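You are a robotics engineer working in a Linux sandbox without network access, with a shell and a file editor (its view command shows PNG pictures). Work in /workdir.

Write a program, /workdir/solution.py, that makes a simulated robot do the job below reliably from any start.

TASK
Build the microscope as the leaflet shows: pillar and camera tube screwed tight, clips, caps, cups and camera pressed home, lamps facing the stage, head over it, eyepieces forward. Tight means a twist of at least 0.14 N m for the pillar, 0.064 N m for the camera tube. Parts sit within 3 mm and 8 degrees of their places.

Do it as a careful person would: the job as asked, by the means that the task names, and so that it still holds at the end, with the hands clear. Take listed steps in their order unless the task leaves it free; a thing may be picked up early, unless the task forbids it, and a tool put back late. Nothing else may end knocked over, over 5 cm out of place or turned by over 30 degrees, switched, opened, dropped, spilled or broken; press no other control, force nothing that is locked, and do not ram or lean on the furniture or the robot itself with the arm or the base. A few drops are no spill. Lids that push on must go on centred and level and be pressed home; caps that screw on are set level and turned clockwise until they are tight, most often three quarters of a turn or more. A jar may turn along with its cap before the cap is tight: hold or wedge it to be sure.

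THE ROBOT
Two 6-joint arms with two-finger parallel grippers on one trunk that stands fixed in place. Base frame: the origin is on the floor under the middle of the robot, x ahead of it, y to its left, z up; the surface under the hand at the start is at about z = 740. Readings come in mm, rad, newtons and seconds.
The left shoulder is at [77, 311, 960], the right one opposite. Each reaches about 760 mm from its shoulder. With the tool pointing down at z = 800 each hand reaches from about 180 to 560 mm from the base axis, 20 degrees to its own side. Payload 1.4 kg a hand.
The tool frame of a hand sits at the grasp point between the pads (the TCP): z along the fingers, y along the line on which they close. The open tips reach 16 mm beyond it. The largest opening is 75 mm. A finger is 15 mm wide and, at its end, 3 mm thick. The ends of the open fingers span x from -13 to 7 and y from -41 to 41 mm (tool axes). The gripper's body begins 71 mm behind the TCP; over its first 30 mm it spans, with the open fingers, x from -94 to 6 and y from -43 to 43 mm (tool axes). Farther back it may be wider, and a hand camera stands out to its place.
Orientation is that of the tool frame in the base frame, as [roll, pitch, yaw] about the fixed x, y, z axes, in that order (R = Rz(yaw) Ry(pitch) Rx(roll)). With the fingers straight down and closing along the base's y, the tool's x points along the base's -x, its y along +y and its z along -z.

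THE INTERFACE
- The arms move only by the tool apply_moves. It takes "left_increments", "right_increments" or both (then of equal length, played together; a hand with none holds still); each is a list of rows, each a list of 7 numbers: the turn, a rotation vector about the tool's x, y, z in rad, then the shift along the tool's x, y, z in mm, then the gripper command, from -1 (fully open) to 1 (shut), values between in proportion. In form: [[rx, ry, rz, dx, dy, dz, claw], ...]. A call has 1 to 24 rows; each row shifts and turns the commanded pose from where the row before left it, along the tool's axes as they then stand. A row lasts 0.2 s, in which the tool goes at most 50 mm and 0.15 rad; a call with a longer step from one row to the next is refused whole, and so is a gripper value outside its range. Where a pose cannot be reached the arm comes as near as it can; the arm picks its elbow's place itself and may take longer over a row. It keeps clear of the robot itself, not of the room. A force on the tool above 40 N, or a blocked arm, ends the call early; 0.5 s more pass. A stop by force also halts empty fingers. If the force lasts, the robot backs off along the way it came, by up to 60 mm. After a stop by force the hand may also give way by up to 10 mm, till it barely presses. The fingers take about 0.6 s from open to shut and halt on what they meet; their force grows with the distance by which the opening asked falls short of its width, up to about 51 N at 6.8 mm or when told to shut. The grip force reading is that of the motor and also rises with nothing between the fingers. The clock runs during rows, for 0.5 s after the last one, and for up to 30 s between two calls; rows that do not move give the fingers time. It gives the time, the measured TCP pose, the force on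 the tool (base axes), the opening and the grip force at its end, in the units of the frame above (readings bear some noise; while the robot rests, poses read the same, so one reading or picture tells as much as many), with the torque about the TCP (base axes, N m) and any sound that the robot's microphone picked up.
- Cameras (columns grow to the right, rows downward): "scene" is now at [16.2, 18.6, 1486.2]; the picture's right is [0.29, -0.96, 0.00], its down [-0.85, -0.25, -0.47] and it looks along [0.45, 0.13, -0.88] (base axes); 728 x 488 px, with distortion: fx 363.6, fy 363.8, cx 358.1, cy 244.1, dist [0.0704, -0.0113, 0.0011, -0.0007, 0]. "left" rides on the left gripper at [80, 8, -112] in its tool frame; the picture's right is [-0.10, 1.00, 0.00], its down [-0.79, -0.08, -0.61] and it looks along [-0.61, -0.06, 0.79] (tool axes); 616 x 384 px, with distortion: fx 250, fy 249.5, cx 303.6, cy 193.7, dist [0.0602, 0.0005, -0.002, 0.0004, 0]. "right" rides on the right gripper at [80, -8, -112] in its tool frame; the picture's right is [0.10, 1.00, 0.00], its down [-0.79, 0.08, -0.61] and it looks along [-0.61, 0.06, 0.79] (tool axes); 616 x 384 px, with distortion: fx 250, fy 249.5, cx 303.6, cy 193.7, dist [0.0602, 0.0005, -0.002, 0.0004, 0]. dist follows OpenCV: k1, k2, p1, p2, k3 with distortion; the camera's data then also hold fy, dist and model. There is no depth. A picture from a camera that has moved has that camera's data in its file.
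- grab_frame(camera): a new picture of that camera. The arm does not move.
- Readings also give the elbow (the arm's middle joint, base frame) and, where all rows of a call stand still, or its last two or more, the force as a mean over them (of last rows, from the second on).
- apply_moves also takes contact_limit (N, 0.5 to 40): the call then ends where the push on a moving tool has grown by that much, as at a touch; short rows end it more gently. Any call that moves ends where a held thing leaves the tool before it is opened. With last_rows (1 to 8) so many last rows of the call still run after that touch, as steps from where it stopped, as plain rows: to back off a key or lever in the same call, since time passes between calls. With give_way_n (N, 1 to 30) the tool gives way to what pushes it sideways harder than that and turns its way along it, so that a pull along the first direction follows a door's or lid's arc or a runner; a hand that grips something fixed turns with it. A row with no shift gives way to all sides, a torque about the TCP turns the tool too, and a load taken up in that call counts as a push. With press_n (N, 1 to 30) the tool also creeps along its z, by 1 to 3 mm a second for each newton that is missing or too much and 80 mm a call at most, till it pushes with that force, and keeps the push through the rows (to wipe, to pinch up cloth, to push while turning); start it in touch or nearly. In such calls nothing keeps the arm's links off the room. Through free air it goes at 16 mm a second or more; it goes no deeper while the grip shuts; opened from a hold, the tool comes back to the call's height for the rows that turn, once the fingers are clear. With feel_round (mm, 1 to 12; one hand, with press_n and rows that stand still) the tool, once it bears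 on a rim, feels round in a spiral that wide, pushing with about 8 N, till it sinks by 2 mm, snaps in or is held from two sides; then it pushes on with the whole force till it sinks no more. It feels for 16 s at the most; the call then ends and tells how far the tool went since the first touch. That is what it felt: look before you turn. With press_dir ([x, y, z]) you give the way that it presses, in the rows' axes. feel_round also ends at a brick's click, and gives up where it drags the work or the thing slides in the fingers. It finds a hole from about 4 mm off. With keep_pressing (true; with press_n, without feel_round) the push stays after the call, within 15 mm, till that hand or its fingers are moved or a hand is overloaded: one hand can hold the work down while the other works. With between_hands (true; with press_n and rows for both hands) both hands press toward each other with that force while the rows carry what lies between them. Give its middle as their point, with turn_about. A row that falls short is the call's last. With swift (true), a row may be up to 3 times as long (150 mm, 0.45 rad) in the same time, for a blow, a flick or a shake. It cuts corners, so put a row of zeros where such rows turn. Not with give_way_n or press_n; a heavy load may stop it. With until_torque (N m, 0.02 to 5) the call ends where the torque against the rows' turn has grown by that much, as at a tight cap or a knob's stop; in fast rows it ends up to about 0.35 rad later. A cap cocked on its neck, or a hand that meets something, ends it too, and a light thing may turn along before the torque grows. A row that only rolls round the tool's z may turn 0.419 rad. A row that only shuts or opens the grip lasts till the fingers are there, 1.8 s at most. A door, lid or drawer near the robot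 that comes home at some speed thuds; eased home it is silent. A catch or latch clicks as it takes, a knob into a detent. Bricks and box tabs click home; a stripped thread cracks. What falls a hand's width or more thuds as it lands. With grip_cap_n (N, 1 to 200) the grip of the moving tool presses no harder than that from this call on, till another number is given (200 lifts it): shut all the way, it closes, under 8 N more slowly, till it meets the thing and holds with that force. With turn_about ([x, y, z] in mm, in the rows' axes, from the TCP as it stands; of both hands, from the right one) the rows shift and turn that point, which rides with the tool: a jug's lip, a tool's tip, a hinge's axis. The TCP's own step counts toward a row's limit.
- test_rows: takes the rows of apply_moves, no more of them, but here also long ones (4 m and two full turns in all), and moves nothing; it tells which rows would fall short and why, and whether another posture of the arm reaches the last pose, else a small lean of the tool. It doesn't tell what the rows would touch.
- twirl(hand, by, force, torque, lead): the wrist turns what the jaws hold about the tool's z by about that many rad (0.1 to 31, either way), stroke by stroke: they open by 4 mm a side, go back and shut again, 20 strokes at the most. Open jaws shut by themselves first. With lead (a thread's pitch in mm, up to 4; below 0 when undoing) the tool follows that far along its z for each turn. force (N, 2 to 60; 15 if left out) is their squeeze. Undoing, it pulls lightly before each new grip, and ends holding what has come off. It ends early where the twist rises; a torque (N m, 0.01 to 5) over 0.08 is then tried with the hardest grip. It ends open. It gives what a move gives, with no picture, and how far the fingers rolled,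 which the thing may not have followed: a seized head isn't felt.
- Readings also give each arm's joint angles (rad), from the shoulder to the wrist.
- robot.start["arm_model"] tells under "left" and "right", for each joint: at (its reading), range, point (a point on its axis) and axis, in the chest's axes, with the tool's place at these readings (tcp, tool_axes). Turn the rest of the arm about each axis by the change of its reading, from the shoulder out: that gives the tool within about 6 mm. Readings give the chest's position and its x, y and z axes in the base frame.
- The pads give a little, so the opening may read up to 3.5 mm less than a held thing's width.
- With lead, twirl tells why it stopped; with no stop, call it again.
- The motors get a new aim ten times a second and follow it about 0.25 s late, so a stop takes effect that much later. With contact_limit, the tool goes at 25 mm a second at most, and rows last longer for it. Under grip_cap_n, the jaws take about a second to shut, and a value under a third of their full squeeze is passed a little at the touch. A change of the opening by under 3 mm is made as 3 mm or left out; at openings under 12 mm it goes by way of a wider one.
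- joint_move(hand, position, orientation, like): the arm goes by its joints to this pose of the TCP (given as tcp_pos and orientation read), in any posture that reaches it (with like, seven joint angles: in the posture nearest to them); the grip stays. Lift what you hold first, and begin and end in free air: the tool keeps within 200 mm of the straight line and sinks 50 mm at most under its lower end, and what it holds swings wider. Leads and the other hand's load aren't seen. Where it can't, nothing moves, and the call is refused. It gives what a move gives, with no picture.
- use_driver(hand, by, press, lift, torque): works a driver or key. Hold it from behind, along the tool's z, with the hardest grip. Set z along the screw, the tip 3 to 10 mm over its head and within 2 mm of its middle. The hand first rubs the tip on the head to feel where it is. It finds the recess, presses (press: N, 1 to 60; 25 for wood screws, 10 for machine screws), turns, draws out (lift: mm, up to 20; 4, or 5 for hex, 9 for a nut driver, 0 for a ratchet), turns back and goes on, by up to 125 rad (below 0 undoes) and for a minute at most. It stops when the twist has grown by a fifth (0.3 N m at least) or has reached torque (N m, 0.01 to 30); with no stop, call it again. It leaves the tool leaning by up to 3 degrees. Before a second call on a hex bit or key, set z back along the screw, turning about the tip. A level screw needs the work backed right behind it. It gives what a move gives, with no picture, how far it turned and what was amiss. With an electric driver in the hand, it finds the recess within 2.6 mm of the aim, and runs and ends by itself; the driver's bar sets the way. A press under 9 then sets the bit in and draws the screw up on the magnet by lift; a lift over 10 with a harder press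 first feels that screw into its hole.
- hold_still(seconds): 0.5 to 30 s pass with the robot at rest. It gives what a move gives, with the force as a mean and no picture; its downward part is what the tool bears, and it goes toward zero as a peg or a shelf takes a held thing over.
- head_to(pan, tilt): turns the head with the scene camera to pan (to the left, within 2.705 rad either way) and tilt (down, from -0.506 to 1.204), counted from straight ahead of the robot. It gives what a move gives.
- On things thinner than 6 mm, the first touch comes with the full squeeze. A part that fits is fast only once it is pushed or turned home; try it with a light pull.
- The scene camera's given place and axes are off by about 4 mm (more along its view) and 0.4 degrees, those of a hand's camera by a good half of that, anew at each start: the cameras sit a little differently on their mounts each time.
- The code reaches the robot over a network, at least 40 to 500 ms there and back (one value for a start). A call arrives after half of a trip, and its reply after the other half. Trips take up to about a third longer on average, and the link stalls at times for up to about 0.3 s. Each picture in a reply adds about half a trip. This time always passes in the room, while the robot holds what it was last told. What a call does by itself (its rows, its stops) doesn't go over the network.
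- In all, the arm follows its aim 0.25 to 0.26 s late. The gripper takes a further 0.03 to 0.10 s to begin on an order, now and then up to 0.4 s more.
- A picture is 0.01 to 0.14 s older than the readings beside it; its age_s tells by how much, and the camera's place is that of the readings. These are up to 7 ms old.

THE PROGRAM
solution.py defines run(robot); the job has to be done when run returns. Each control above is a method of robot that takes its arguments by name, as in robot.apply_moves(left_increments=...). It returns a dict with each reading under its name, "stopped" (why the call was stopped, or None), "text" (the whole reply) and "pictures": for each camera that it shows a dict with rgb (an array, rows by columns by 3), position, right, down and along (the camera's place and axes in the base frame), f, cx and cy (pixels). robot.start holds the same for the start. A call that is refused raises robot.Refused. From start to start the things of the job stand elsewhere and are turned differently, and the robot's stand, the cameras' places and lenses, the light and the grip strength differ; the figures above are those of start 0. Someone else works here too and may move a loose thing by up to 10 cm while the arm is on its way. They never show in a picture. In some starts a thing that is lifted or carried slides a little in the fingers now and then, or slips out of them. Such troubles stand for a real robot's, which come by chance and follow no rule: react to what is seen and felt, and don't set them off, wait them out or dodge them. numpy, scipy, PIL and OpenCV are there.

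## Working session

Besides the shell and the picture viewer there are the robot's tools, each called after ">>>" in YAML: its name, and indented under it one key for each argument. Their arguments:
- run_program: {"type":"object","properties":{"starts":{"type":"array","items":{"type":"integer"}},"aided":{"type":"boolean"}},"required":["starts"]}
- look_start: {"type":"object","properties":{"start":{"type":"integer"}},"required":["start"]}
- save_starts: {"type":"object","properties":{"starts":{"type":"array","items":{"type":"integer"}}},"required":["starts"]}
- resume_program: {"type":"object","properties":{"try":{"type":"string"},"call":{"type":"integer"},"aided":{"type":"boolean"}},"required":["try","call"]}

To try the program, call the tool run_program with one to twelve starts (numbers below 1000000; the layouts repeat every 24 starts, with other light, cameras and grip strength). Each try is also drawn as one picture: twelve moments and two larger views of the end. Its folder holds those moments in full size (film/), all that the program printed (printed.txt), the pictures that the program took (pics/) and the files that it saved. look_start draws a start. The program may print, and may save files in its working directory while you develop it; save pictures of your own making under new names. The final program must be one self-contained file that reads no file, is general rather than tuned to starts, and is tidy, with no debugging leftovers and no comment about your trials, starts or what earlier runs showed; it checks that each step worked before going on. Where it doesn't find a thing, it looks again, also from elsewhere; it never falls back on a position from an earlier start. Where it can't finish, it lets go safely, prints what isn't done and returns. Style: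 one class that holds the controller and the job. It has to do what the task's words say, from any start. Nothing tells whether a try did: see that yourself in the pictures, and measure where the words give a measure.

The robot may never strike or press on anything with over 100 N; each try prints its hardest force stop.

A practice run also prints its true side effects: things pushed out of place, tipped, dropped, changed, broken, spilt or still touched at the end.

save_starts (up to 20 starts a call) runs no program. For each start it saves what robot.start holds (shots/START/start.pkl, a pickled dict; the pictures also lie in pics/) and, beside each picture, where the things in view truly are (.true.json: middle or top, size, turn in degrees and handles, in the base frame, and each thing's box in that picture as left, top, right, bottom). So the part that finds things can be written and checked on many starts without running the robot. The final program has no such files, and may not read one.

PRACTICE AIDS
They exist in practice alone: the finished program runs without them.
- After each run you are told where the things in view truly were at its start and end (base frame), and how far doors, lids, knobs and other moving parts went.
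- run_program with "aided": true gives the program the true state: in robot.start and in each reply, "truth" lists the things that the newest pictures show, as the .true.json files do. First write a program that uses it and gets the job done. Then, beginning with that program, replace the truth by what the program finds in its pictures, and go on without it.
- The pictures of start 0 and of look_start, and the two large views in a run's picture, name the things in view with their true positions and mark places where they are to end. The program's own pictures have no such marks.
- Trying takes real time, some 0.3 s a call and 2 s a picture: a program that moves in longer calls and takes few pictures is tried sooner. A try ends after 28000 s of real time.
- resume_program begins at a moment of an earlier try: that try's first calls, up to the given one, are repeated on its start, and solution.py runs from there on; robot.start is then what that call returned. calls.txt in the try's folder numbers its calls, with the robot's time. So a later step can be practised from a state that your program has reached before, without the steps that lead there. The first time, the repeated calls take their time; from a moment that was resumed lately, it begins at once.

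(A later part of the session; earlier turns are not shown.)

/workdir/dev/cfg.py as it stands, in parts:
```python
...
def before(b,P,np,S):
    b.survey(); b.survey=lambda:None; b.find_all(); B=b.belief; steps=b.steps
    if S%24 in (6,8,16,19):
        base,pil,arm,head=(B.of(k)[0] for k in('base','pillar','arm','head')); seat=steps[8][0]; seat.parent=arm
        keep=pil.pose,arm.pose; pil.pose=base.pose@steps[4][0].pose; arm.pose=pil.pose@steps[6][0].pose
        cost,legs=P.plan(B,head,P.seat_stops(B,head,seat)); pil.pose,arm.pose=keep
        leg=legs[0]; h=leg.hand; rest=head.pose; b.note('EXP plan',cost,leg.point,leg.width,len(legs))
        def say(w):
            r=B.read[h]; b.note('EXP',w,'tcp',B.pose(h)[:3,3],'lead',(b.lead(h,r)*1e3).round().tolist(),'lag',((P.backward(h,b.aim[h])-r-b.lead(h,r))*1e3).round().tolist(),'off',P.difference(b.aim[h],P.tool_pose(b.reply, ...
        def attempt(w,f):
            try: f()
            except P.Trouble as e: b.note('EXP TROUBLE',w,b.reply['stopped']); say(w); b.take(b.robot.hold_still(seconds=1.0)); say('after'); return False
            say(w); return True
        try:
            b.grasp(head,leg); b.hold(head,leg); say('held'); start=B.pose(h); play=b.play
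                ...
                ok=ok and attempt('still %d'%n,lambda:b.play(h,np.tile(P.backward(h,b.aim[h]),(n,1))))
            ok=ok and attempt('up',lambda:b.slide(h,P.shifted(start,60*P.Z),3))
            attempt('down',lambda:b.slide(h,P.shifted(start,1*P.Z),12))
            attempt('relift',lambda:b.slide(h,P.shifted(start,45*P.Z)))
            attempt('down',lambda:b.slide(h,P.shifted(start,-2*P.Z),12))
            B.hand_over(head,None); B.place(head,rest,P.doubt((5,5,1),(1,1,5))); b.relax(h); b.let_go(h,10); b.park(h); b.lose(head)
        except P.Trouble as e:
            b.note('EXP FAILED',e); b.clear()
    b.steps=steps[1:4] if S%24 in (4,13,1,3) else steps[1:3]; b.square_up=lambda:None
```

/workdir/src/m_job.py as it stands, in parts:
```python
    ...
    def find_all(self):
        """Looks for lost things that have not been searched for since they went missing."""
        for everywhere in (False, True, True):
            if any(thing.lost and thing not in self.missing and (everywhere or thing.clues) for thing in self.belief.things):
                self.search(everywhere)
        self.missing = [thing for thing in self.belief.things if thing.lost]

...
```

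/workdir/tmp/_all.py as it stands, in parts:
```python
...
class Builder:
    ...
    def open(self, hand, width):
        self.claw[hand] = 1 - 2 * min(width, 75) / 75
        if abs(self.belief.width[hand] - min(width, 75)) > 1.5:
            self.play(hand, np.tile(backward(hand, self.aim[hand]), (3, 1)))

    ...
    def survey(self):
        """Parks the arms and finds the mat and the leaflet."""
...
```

```bash
cd /workdir/dev; python - <<'EOF'
s=open('cfg.py').read()
s=s.replace("b.survey(); b.survey=lambda:None; b.find_all(); B=b.belief; steps=b.steps","b.survey(); b.survey=int; B=b.belief; steps=b.steps")
s=s.replace("    if S%24 in (6,8,16,19):\n","    if S%24 in (6,8,16,19):\n        for _ in range(3):\n            try: b.find_all(); break\n            except P.Trouble: pass\n")
s=s.replace("b.square_up=lambda:None","b.square_up=int")
open('cfg.py','w').write(s)
EOF
: > ../tmp/crashes; cat sol_mech.py; cat ../src/m_job.py
```

```text
exec(open('/workdir/dev/harness.py').read())
def run(robot):
    global AIDED
    AIDED='truth' in robot.start; b=Dev(Tap(robot)); cfg={}; exec(open('/workdir/dev/cfg.py').read(),cfg)
    b.limit=cfg.get('LIMIT',999); S=int(os.getcwd().split('start')[-1].split('_')[0])
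    if cfg.get('STATE'): b.restore(glob.glob('/workdir/runs/'+cfg['STATE'])[0]); b.survey=lambda:None
    try:
        if 'before' in cfg: cfg['before'](b,P,np,S)
        b.work(); b.note('== END')
    except SystemExit: b.note('== TIME UP')
    except Exception: LOG.write('CRASH '+traceback.format_exc())
    # ------------------------------------------------------------ taking and leaving parts

    def grasp(self, part, leg, squeeze=None):
        """Takes a part with a leg's grip, after a close look at it and at what lies round it."""
        belief, hand, width = self.belief, leg.hand, min(leg.width + leg.spare, 75)
        self.park(OTHER[hand])
        self.prepare(hand, width)
        self.tried = belief.pose(part) @ leg.take
        self.go(hand, belief.pose(part) @ leg.take @ frame(-35 * Z))
        self.review(hand, part)
        flush = part.kind == "clip" and apply(self.tried, CORNERS)[:, 2].min() < TABLE + 2
        for back in (29, 22, 14, 6, 0):
            tool, space = belief.pose(part) @ leg.take, Space(belief, hand)
            tight = back and min(space.clearance(space.postures(tool @ frame(min(8 - back, -4) * Z)), width)) < 5.5
            target, loose = tool @ frame(-back * Z), tool[:3, 2] if back > 6 else None
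            if flush and not back:
                loose = unit(self.fall(hand, tool[:3, 3]))
                target = shifted(tool, -2 * loose)
            if back == 14 and not tight:
                self.slide(hand, target)
            elif tight or back < 14:
                tolerance = 1.5 if tight else 2.5 if back else 1.0 if part.shape.radius < 32 or part.kind in ("plate", "lamp") else 2.0
                miss = self.settle(hand, target, None, loose, tolerance)
                if np.linalg.norm(miss[:3]) > 5 + 0.5 * back + flush:
                    raise Trouble(f"something is in the way at the {part.kind}")
            if back == 14:
                self.review(hand, part, wide=False)
        if flush:
            corner = min(apply(belief.pose(hand), CORNERS), key=lambda corner: corner[2])
            self.dip(hand, corner, Z, max(corner[2] - TABLE + 0.5, 0.1))
        width = self.shut(hand, squeeze or SQUEEZE.get(part.kind, 50))
        self.note("grasp", part.kind, miss, width, leg.width)
        if not -4.5 - 10 * (part.kind == "cup") < width - leg.width < 3:
            self.let_go(hand, leg.width + leg.spare - width)
            if part.seat is None:
                self.lose(part)
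            raise Trouble(f"the {part.kind} is not in the grip")

    def hold(self, part, leg):
        """From now on a part rides with the hand whose fingers have shut on it and lined it up."""
        belief, hand = self.belief, leg.hand
        belief.hand_over(part, hand)
        part.pose = turned(part.pose, swing(part.pose[:3, :3] @ leg.grip[:3, 1], Y), apply(part.pose, leg.point))
        part.pose = shifted(part.pose, -apply(part.pose, leg.point)[1] * Y)
        part.pinched, self.gripped = leg.point, belief.width[hand]
        belief.loosen(part, belief.in_grip(part, (0.6, 20, 0.6), (20, 2, 20)))
        slopes = both(belief.pose(hand)).T @ belief.between(part, hand, apply(belief.pose(part), leg.point))
        belief.constrain(slopes[[1, 3, 5]], np.zeros(3), np.array([0.3, 0.012, 0.012]))
        belief.loosen(part, belief.in_grip(part, 0, 0, 5))

    def pick_up(self, part, leg):
        self.grasp(part, leg)
        self.hold(part, leg)
        self.slide(leg.hand, shifted(self.belief.pose(leg.hand), leg.start.out))
        self.check_hold(part)

    def check_hold(self, part, *others, wide=False):
        """Sees that a part is still in the hand and how it sits there, and that these other things have not moved."""
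        hand = part.holder
        share = self.review(hand, part, *others, wide=wide)
        self.note("held", share, self.belief.width[hand])
        if self.belief.width[hand] < 0.5 * self.gripped:
            raise Trouble(f"the {part.kind} has slipped out")

    def let_go(self, hand, spare):
        """Opens the fingers and draws them back."""
        self.open(hand, self.belief.width[hand] + spare + 1)
        self.back_off(hand, 35)

    def set_down(self, part, goal):
        belief, hand = self.belief, part.holder
        self.go(hand, shifted(goal, (22 + 12 * self.heavy(hand)) * Z) @ inverse(part.pose))
        self.check_hold(part, wide=True)
        self.slide(hand, shifted(goal, 5 * Z) @ inverse(part.pose))
        self.settle(hand, shifted(goal, 3 * Z) @ inverse(part.pose), tolerance=2)
        low = apply(belief.pose(part), part.shape.cloud)
        low = low[low[:, 2].argmin()]
        self.dip(hand, low, Z, low[2] - apply(goal, part.shape.cloud)[:, 2].min() + 0.5)
        pose = belief.pose(part)
        self.note("down", difference(pose, goal))
        belief.hand_over(part, None)
        belief.pin(part, frame([*pose[:2, 3], goal[2, 3]], goal[:3, :3]), np.zeros((6, 6)))
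        belief.loosen(part, doubt((2.5, 2.5, 0.4), (1.5, 1.5, 5)))
        self.let_go(hand, 8 + 11 * (part.kind == "cup"))
        self.review(hand, part, wide=False)

    def put_aside(self, part, *clear):
        """Lays a held part on a free place of the mat, well away from the points to keep clear."""
        belief = self.belief
        goal = best_goal(belief, part, table_stops(belief, part, clear))[2]
        if goal is not None:
            return self.set_down(part, goal)
        goal = best_goal(belief, part, last_resorts(belief, part))[2]
        if goal is None:
            raise Trouble(f"there is no place to lay the {part.kind} down")
        self.set_down(part, goal)
        self.lose(part)
        raise Trouble(f"the {part.kind} could not be laid down flat")

    def make_room(self, part, things):
        """Moves the first of these things that a hand can take away from a part. Tells whether there was one."""
        spot = apply(self.belief.pose(part), part.shape.middle)
        for thing in things:
            _, legs = plan(self.belief, thing, table_stops(self.belief, thing, [spot]))
            self.note("room", thing.kind, len(legs))
            if legs:
                self.pick_up(thing, legs[0])
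                self.put_aside(thing, spot)
                return True
        return False

    # ------------------------------------------------------------ putting parts in

    def home(self, seat):
        return self.belief.pose(seat.parent) @ seat.pose

    def tip(self, part):
        return apply(self.belief.pose(part), part.shape.low[2] * Z)

    def offset(self, part, seat):
        """Where a part's lower end is against where it is when home, in the seat's axes."""
        return apply(inverse(self.home(seat)), self.tip(part)) - part.shape.low[2] * Z

    def yaw(self, part, seat, folds=None):
        """By how much a part is turned from the way it has to face in its seat."""
        axes, folds = (inverse(self.home(seat)) @ self.belief.pose(part))[:3, :3], folds or (4 if part.kind == "camera" else 1)
        return wrap(folds * math.atan2(axes[1, 0] - axes[0, 1], axes[0, 0] + axes[1, 1])) / folds

    def tool_for(self, part, seat, offset, yaw=None):
        """The tool's pose that puts a held part square to its seat, by this offset in the seat's axes from home."""
        yaw = self.yaw(part, seat, 1) if yaw is None else yaw
        return self.home(seat) @ frame(offset, spin(2, yaw)) @ inverse(part.pose)

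    def watch(self, part, seat, eyes, slides=True):
        """Sees with these cameras how a held part stands to its seat."""
        views, seen = [], []
        for eye in eyes:
            seen.append(self.look(eye, seat.parent, but=part)[seat.parent])
            views.append(self.view)
        if slides and views:
            self.check_grip(part, views)
        shares = [self.fit(part, None, view) for view in views]
        views and self.note("watch", shares, seen, self.offset(part, seat), self.spy_on(part))
        if max((share for share in seen if share is not None), default=1) < 0.3:
            raise Trouble(f"the {seat.parent.kind} is not seen where it was")

    def witness(self, hand, seat):
        """Brings the other hand's camera to see a seat's mouth from the side. Gives the cameras that see it."""
        home = self.home(seat)
        mouth, axis = apply(home, (SHAPES[seat.kind].low[2] + seat.entry) * Z), home[:3, 2]
        sight = unit(mouth - apply(self.belief.pose(hand), [80, 0, -112]))
        avoid = [sight, axis] + [unit(sight - sight @ axis * axis)] * (seat.kind in ("clip", "lamp"))
        targets = [mouth + up * axis + 6 * side for up in (1, 8, 16) for side in (X, Y, -X, -Y)]
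        return [hand] if self.vantage(OTHER[hand], targets, 160, (15, 50), avoid) is None else [hand, OTHER[hand]]

    def poise(self, part, seat, spot, yaw):
        """Holds a part where a dip of the shoulder takes it to this spot at its seat's mouth."""
        hand, home = part.holder, self.home(seat)
        fall = self.fall(hand, self.tip(part))
        offset = np.append(spot, seat.entry) + 3.2 * (fall @ home[:3, :3]) / (fall @ home[:3, 2])
        miss = self.settle(hand, self.tool_for(part, seat, offset, yaw), apply(home, offset + part.shape.low[2] * Z),
                           unit(fall), 0.55 * seat.catch)
        self.note("poised", spot, miss)
        if np.linalg.norm(miss[:3]) > 5 + seat.catch:
            raise Trouble(f"something is in the way of the {part.kind}")

    def push(self, part, seat, forces):
        """Pushes a held part toward its seat with one force after another. Gives how far it still is from home."""
        tool = self.tool_for(part, seat, self.offset(part, seat) * Z)
        self.bear(part.holder, [tool] * len(forces), self.tip(part), -np.outer(forces, self.home(seat)[:3, 2]))
        self.note("push", max(forces), self.offset(part, seat), np.array(self.reply[part.holder + "_wrist_force"]))
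        return self.offset(part, seat)[2]

    def enter(self, part, seat, yaw):
        """Brings a held part into the mouth of its seat, trying spot after spot round where it is seen. Gives its yaw."""
        hand, axis, misses = part.holder, self.home(seat)[:3, 2], np.zeros((0, 2))
        self.tried, swings = self.tool_for(part, seat, 0 * Z, yaw), seat.on not in ("base", "pillar")
        self.go(hand, self.tool_for(part, seat, (seat.entry + 14 + 14 * self.heavy(hand)) * Z, yaw))
        self.check_hold(part, seat.parent)
        eyes = self.witness(hand, seat)
        if self.heavy(hand):
            self.watch(part, seat, eyes)
            self.settle(hand, self.tool_for(part, seat, (seat.entry + 17) * Z, yaw), tolerance=3)
        self.slide(hand, self.tool_for(part, seat, (seat.entry + 7) * Z, yaw), 4)
        self.snapped = False
        for count in range(9):
            before = self.offset(part, seat)
            self.watch(part, seat, eyes if count % 2 == 0 or part.kind == "clip" else eyes[:swings])
            if part.kind in SWIVELS and abs(wrap(self.yaw(part, seat) - yaw)) > 12 * DEG:
                yaw = self.yaw(part, seat)
            misses += (self.offset(part, seat) - before)[:2] * (not swings)
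            self.poise(part, seat, likeliest(misses, seat.catch), yaw)
            self.dip(hand, self.tip(part), axis, self.offset(part, seat)[2] - seat.entry + min(seat.free, 2.8))
            landed = self.offset(part, seat)[:2]
            self.note("dipped", seat.entry, self.offset(part, seat))
            if seat.drop:
                self.watch(part, seat, eyes, slides=False)
                if count > 1 or np.linalg.norm(self.offset(part, seat)[:2]) < 0.8:
                    return yaw
            else:
                misses = np.vstack([misses, landed])
                if self.push(part, seat, [1, 2, 3, 3]) < seat.entry - 0.55 * seat.free and self.is_in(part, seat, eyes):
                    return yaw
                self.push(part, seat, [1, 0])
            self.dip(hand, self.tip(part), axis, self.offset(part, seat)[2] - seat.entry - 3)
            self.unsettle(seat.parent, 1.0)
        raise Trouble(f"the {part.kind} does not go in")

    def is_in(self, part, seat, eyes):
        """Sees whether a held part that has sunk has gone into its seat rather than beside it."""
        firm = seat.fit == "press" and seat.on != "base"
        if firm:
            self.push(part, seat, [5, 7, 7, 4])
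        self.unsettle(seat.parent, 1.0)
        self.watch(part, seat, eyes, slides=False)
        *aside, height = self.offset(part, seat)
        centred = math.hypot(*aside) < 1.2 + (seat.free + seat.catch) / 2 or (seat.on == "base" and height < 0.25 * seat.entry)
        return self.snapped or (centred and -3 < height < seat.entry - (0.4 + 0.1 * firm) * seat.free)

    def lower(self, part, seat, yaw):
        """Slides a held part down to its seat, pushing harder while it sticks. Gives how far it still is from home."""
        height, force = self.offset(part, seat)[2], 2.0
        while height > (1.2 if force < 6 else 2.5) and force < 15:
            heights = np.linspace(height, max(height - 30, -0.5), 3 + int(min(height, 30) / 5))
            path = [self.tool_for(part, seat, h * Z, yaw) for h in heights]
            self.bear(part.holder, path, self.tip(part), -force * self.home(seat)[:3, 2])
            height, before = self.offset(part, seat)[2], height
            force += 3 if height > (before + heights[-1]) / 2 else 0
            self.note("lowered", force, self.offset(part, seat), np.array(self.reply[part.holder + "_wrist_force"]))
        self.push(part, seat, [force, force + 1, force + 1])
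        return self.push(part, seat, [force / 2, 0])

    def press(self, seat, push):
        """Has a hand push harder and harder till a part is heard to snap into its seat, in short spells so that the soft
        arm does not count as blocked. Push takes a list of forces, and gives how far from home the part then seems to be."""
        for force in (6, 9, 12, 15, 18, 21, 24):
            pulse = np.minimum(force, [8, 4 + force / 2, force, force, force, 4 + force / 2, 8])
            try:
                if self.snapped or push(pulse) < -4:
                    break
            except Trouble:
                if "blocked" not in str(self.reply["stopped"]):
                    break
        with contextlib.suppress(Trouble):
            push([4, 2, 0])
        seat.fast = self.snapped

    def touch(self, part, seat):
        """Brings a hand's fingertips to just over a seated part's top. Gives the hand, its pose on the top, and that point."""
        belief, found = self.belief, best_stamp(self.belief, part)
        if found is None:
            raise Trouble(f"no hand can press the {part.kind} home")
        (hand, touch), (height, width), axis = found, TOPS[part.kind], self.home(seat)[:3, 2]
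< truncated lines 265-422 >
...t, seat, [hand]):
                raise Trouble(f"the {part.kind} has slid off its seat")
            self.push(part, seat, [2, 0])
        self.seat_down(part, seat, 0 if seat.fast or (seat.fit is None and height < 2.5) else height)
        self.let_go(hand, 7)
        seat.fast = seat.fit == "press" and self.snapped
        self.confirm(part, seat, hand)

    # ------------------------------------------------------------ turning parts in their seats

    def take_to_turn(self, part, turns, squeeze=None):
        """Grips a seated part for turning it and its bearer by these angles. Gives the leg and the share of them that it can do."""
        found = best_stroke(self.belief, part, np.array(turns))
        if found is None:
            raise Trouble(f"no hand can turn the {part.kind}")
        leg, share = found
        self.note("stroke", part.kind, leg.hand, np.degrees(turns), share, angle((self.belief.pose(part) @ leg.take)[:3, 2], -Z) / DEG, leg.point)
        self.grasp(part, leg, squeeze)
        return found

    @staticmethod
    def arc(tool, pivot, yaw):
        shares = np.linspace(0, 1, math.ceil(abs(yaw) / 0.125) + 2)
        return [turned(tool, share * yaw * pivot[:3, 2], pivot[:3, 3]) for share in shares]

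    def dragged(self, hand, bearer, stroke):
        """Sees by how much a part that swivels has turned along with a stroke."""
        pose = bearer.pose
        self.unsettle(bearer, 3)
        self.shoot(hand)
        self.retrace(bearer, np.linspace(0, stroke, int(abs(stroke) / (9 * DEG)) + 2)[1:])
        self.look(hand, bearer)
        self.note("dragged", rotvec(inverse(pose) @ bearer.pose)[2] / DEG)
        return abs(rotvec(inverse(pose) @ bearer.pose)[2])

    def screw(self, part, seat):
        """Turns a part clockwise, stroke by stroke, till the pads slip on it or its bearer turns along with it,
        at a twist well above the one asked for."""
        belief, thread, firm = self.belief, SCREWS[part.kind], 0
        leg, share = self.take_to_turn(part, (-200 * DEG, 0), thread.squeeze)
        hand, start, pivot = leg.hand, belief.pose(part) @ leg.take, belief.pose(part) @ frame(leg.point[2] * Z)
        centre = pivot[:3, 3]
        while True:
            stroke = -min(share * 200 * DEG, max((thread.turns - 0.1 - part.turns) * 2 * math.pi, thread.last))
            arc, twists = self.arc(belief.pose(hand), pivot, stroke), []
            for half in (arc[:len(arc) // 2], arc[len(arc) // 2:]):
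                self.bear(hand, [belief.pose(hand), *half, half[-1], half[-1]], pivot[:3, 3], -thread.press * pivot[:3, 2])
                twists.append(-self.twist(hand, pivot))
            self.bear(hand, [belief.pose(hand)] * 2, pivot[:3, 3], np.zeros(3))
            self.open(hand, leg.width + max(leg.spare, 10))
            part.turns -= stroke / (2 * math.pi)
            part.pose = seat.pose @ frame(max(thread.turns - part.turns, 0) * thread.lead * Z)
            dragged = self.dragged(hand, seat.parent, stroke) if seat.parent.kind in SWIVELS else 0
            firm = firm + 1 if np.mean(twists) > thread.twist else 0
            self.note("twist", twists, part.turns, self.spy(hand))
            seat.fast = (dragged > 15 * DEG or firm >= thread.strokes) and part.turns > 0.7 * thread.turns
            if seat.fast or dragged > 15 * DEG or part.turns > thread.turns + 2.5:
                break
            pivot = belief.pose(part) @ frame(leg.point[2] * Z)
            tool = shifted(start, pivot[:3, 3] - centre)
            self.follow(hand, [self.reading(hand, pose) for pose in self.arc(tool, pivot, stroke)[::3][::-1]], 45)
            self.settle(hand, tool, tolerance=2)
            self.shut(hand, thread.squeeze)
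        self.seat_down(part, seat, 0 if seat.fast else 2)
        self.let_go(hand, 0)
        self.confirm(part, seat, hand)
        if not seat.fast:
            raise Trouble(f"the {part.kind} does not get tight")

    def askew(self, part, goal=0.0):
        """By how much a seated part has to turn to get the goal's yaw, and the arm under a head to stand over the stage."""
        bearer = part.seat.parent
        return np.array([wrap(goal - self.yaw(part, part.seat)), -self.yaw(bearer, bearer.seat) if part.kind == "head" else 0])

    def square(self, part, goal, leeway):
        """Whether a seated part has the goal's yaw, within so many times what is allowed."""
        return (np.abs(self.askew(part, goal)) < leeway * np.array([ASKEW[part.kind], ASKEW["arm"]]) + 0.15 * abs(goal)).all()

    def swivel(self, part, goal=0.0):
        """Turns a seated part till it has the goal's yaw. The head takes the arm that bears it along to its place."""
        for count in range(8):
            if self.square(part, goal, max(1, 0.75 + 0.2 * count)):
                return
            turns = self.askew(part, goal)
            leg, share = self.take_to_turn(part, turns)
            self.steer(part, leg.hand, self.askew(part, goal) if share == 1 else share * turns)
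            self.let_go(leg.hand, leg.spare)
            self.confirm(part, part.seat, leg.hand)
        raise Trouble(f"the {part.kind} does not face the right way")

    def fasten(self, clip, seat):
        """Turns a clip in its hole till its blade is seen to lie over the plate, and presses it home.
        One that is home has to be drawn up a little before it turns."""
        hand = max(SIDE, key=lambda hand: SIDE[hand] * self.tip(clip)[1])
        for count in range(7):
            square, turns = self.square(clip, 0, 1 + 0.06 * count), self.askew(clip)
            if square and seat.fast and clip.sure:
                return
            if square and seat.fast:
                self.park(OTHER[hand])
                self.vantage(hand, self.tip(clip) + 12 * Z, 150, (40, 80))
                self.confirm(clip, seat, hand)
            elif square and clip.sure and (count > 1 or len(self.belief.failed) > 2):
                self.stamp(clip, seat)
            else:
                leg, share = self.take_to_turn(clip, turns)
                hand, self.snapped = leg.hand, seat.fast
                try:
                    self.aim_blade(clip, hand, self.askew(clip) if share == 1 else share * turns)
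                    if not self.snapped and self.square(clip, 0, 1) and (clip.sure or count > 2):
                        self.lean_on(seat, hand, self.belief.pose(hand), self.tip(clip))
                    self.let_go(hand, leg.spare)
                finally:
                    seat.fast = self.snapped
                    self.seat_down(clip, seat, 0 if seat.fast else 1.5)
                self.confirm(clip, seat, hand)
        raise Trouble("the clip does not lie over the plate")

    def aim_blade(self, clip, hand, turns):
        """Turns a seated clip that a hand grips, and then by what its blade is seen to lack if that is little."""
        if self.snapped:
            self.dip(hand, self.tip(clip), Z, -1.5)
        for _ in range(3):
            if abs(turns[0]) > 2 * DEG:
                self.steer(clip, hand, turns)
            self.look(hand, clip.holder, but=clip)
            clip.sure, turns = self.bearing(clip) or clip.sure, self.askew(clip)
            if not 2.5 * DEG < abs(turns[0]) < 20 * DEG:
                break

    def steer(self, part, hand, turns):
        """Turns a seated part that a hand grips, and its bearer, by these angles."""
        belief, tool, axis = self.belief, self.belief.pose(hand), self.belief.pose(part)[:3, 2]
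        origin, pivot = belief.pose(part)[:3, 3], belief.pose(part.holder)[:3, 3]
        inside, done, aim = apply(inverse(tool), origin), np.zeros(2), np.zeros(2)
        for _ in range(4):
            aim += turns - done
            shares = np.linspace(0, 1, math.ceil(np.abs((aim - done) * [1, 3]).max() / 0.125) + 2)
            path = [swung(belief, part, done + share * (aim - done)) @ tool for share in (*shares, 1)]
            self.bear(hand, path, apply(belief.pose(hand), inside), -0.5 * axis)
            radii = [(point - pivot) * [1, 1, 0] for point in (origin, apply(belief.pose(hand), inside))]
            done[1] = swing(*radii)[2] if turns[1] else 0
            done[0] = rotvec(belief.pose(hand) @ inverse(tool)) @ axis - done[1]
            self.note("swivel", np.degrees(turns), np.degrees(done), self.twist(hand, belief.pose(part)))
            if (np.abs(turns - done) < 0.4 * np.array([ASKEW[part.kind], ASKEW["arm"]])).all():
                break
        self.bear(hand, [belief.pose(hand)] * 2, origin, np.zeros(3))
        self.unsettle(part, 2 + abs(done[0]) / DEG / 15, done[0])
        self.unsettle(part.holder, 1, done[1])

    def present(self, part, seat, most):
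        """Turns the head for the time being, if that brings the cost of filling a seat on it under the most allowed."""
        belief, head = self.belief, self.belief.of("head")[0]
        pose = head.pose
        for yaw in np.array([30, -30, 60, -60]) * DEG if most > 4 and seat.on in ("head", "tube", "eyepiece") else ():
            head.pose = about_z(head.seat.pose, yaw)
            cost = plan(belief, part, seat_stops(belief, part, seat))[0]
            head.pose = pose
            if cost < most:
                self.swivel(head, yaw)
                return True
        return False

    # ------------------------------------------------------------ the job

    def recover(self):
        """Frees both hands after a step that has not worked."""
        belief = self.belief
        for hand in sorted(SIDE, key=lambda hand: belief.held(hand) is not None):
            part = belief.held(hand)
            if part and belief.width[hand] < 0.5 * self.gripped:
                self.lose(part)
            elif part:
                self.withdraw(hand, 25 * Z, 45 * Z)
                self.find_all()
                self.put_aside(part)
            if self.room(hand) < 10:
                self.let_go(hand, 8 * (self.claw[hand] == 1))
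            self.park(hand)

    def clear(self):
        """Keeps at freeing the hands when something comes in between."""
        for _ in range(4):
            try:
                return self.recover()
            except self.setbacks as setback:
                self.note("TROUBLE in recovery", setback)

    def find_all(self):
        """Looks for lost things that have not been searched for since they went missing."""
        for everywhere in (False, True, True):
            if any(thing.lost and thing not in self.missing and (everywhere or thing.clues) for thing in self.belief.things):
                self.search(everywhere)
        self.missing = [thing for thing in self.belief.things if thing.lost]

    def fill(self, seat):
        """Gets one seat's part in, fast and facing the right way."""
        belief = self.belief
        if any(map(belief.held, SIDE)):
            self.recover()
        self.find_all()
        if seat.part is None:
            if seat.parent.lost or all(part.lost or part.seat for part in belief.of(seat.kind)):
                self.search(True)
            parts = [part for part in belief.of(seat.kind) if not part.lost and part.seat is None]
            if seat.parent.lost or not parts:
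                raise Trouble(f"the {seat.on if parts else seat.kind} is not found")
            self.bring(min(parts, key=lambda part: len(parts) > 1 and plan(belief, part, seat_stops(belief, part, seat))[0]), seat)
        if seat.fit is None and not seat.drop and self.offset(seat.part, seat)[2] > 2.5:
            self.hold(seat.part, self.take_to_turn(seat.part, (STEP, 0))[0])
            self.finish(seat.part, seat, None)
            raise Trouble(f"the {seat.kind} sticks on its way in")
        if seat.drop and not seat.fast:
            self.bed(seat.part, seat)
        if seat.kind == "clip":
            self.fasten(seat.part, seat)
        elif seat.kind in SWIVELS:
            self.swivel(seat.part)
        elif seat.fit and not seat.fast:
            (self.stamp if seat.fit == "press" else self.screw)(seat.part, seat)

    def achieve(self, seat):
        """Tries to fill a seat, each time in another way. Gives what stood against it last, or None."""
        self.belief.failed.clear()
        for _ in range(8):
            self.tried = seat.flaw = None
            try:
                return self.fill(seat)
            except self.setbacks as setback:
                self.note("TROUBLE", setback)
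                seat.flaw = str(setback)
                self.belief.failed.append(NOWHERE if self.tried is None else self.tried)
            self.clear()
        return seat.flaw

    def inspect(self):
        """Sees from above and from both sides how the parts that swivel have come to stand."""
        belief = self.belief
        for hand in SIDE:
            self.park(OTHER[hand])
            for kind in ("head", "lamp"):
                part = max(belief.of(kind), key=lambda part: SIDE[hand] * belief.pose(part)[1, 3])
                self.unsettle(part, 2)
                if self.vantage(hand, apply(belief.pose(part), part.shape.middle), 200, (40, 80)) is not None:
                    self.look(hand)
                    if kind == "lamp" and self.bearing(part):
                        self.fit(part)
        self.note("inspected", [(part.kind, self.yaw(part, part.seat) / DEG) for part in belief.of(*SWIVELS)])

    def square_up(self):
        """Turns back what the later steps have turned."""
        for _ in range(3):
            with contextlib.suppress(*self.setbacks):
                self.inspect()
            seats = [part.seat for part in self.belief.of("head", "lamp") if not self.square(part, 0, 1.1)]
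            if None not in [self.achieve(seat) for seat in seats]:
                break
        for lamp in self.belief.of("lamp"):
            lamp.seat.flaw = None if self.square(lamp, 0, 2) else lamp.seat.flaw

    def build(self):
        """Does the leaflet's steps in their order."""
        self.survey()
        for step in self.steps:
            for i, seat in enumerate(step):
                bearers = [thing for thing in self.belief.of(seat.on) if thing.seat or seat.on == "base"]
                seat.parent = bearers[i % len(bearers)]
                self.achieve(seat)
                if seat.part is None:
                    return
            if step[0].kind == "tube":
                self.achieve(seat.parent.seat)
        self.square_up()

    def work(self):
        """Builds the microscope, clears the hands and tells what is not done."""
        with contextlib.suppress(*self.setbacks):
            self.build()
        self.clear()
        undone = [seat for step in self.steps for seat in step if seat.flaw]
        for seat in undone:
            print(f"Not done: the {seat.kind} on the {seat.on}: {seat.flaw}.")
        if not undone:
            print("The microscope is built.")

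    def note(self, *words):
        pass


def run(robot):
    Builder(robot).work()
```

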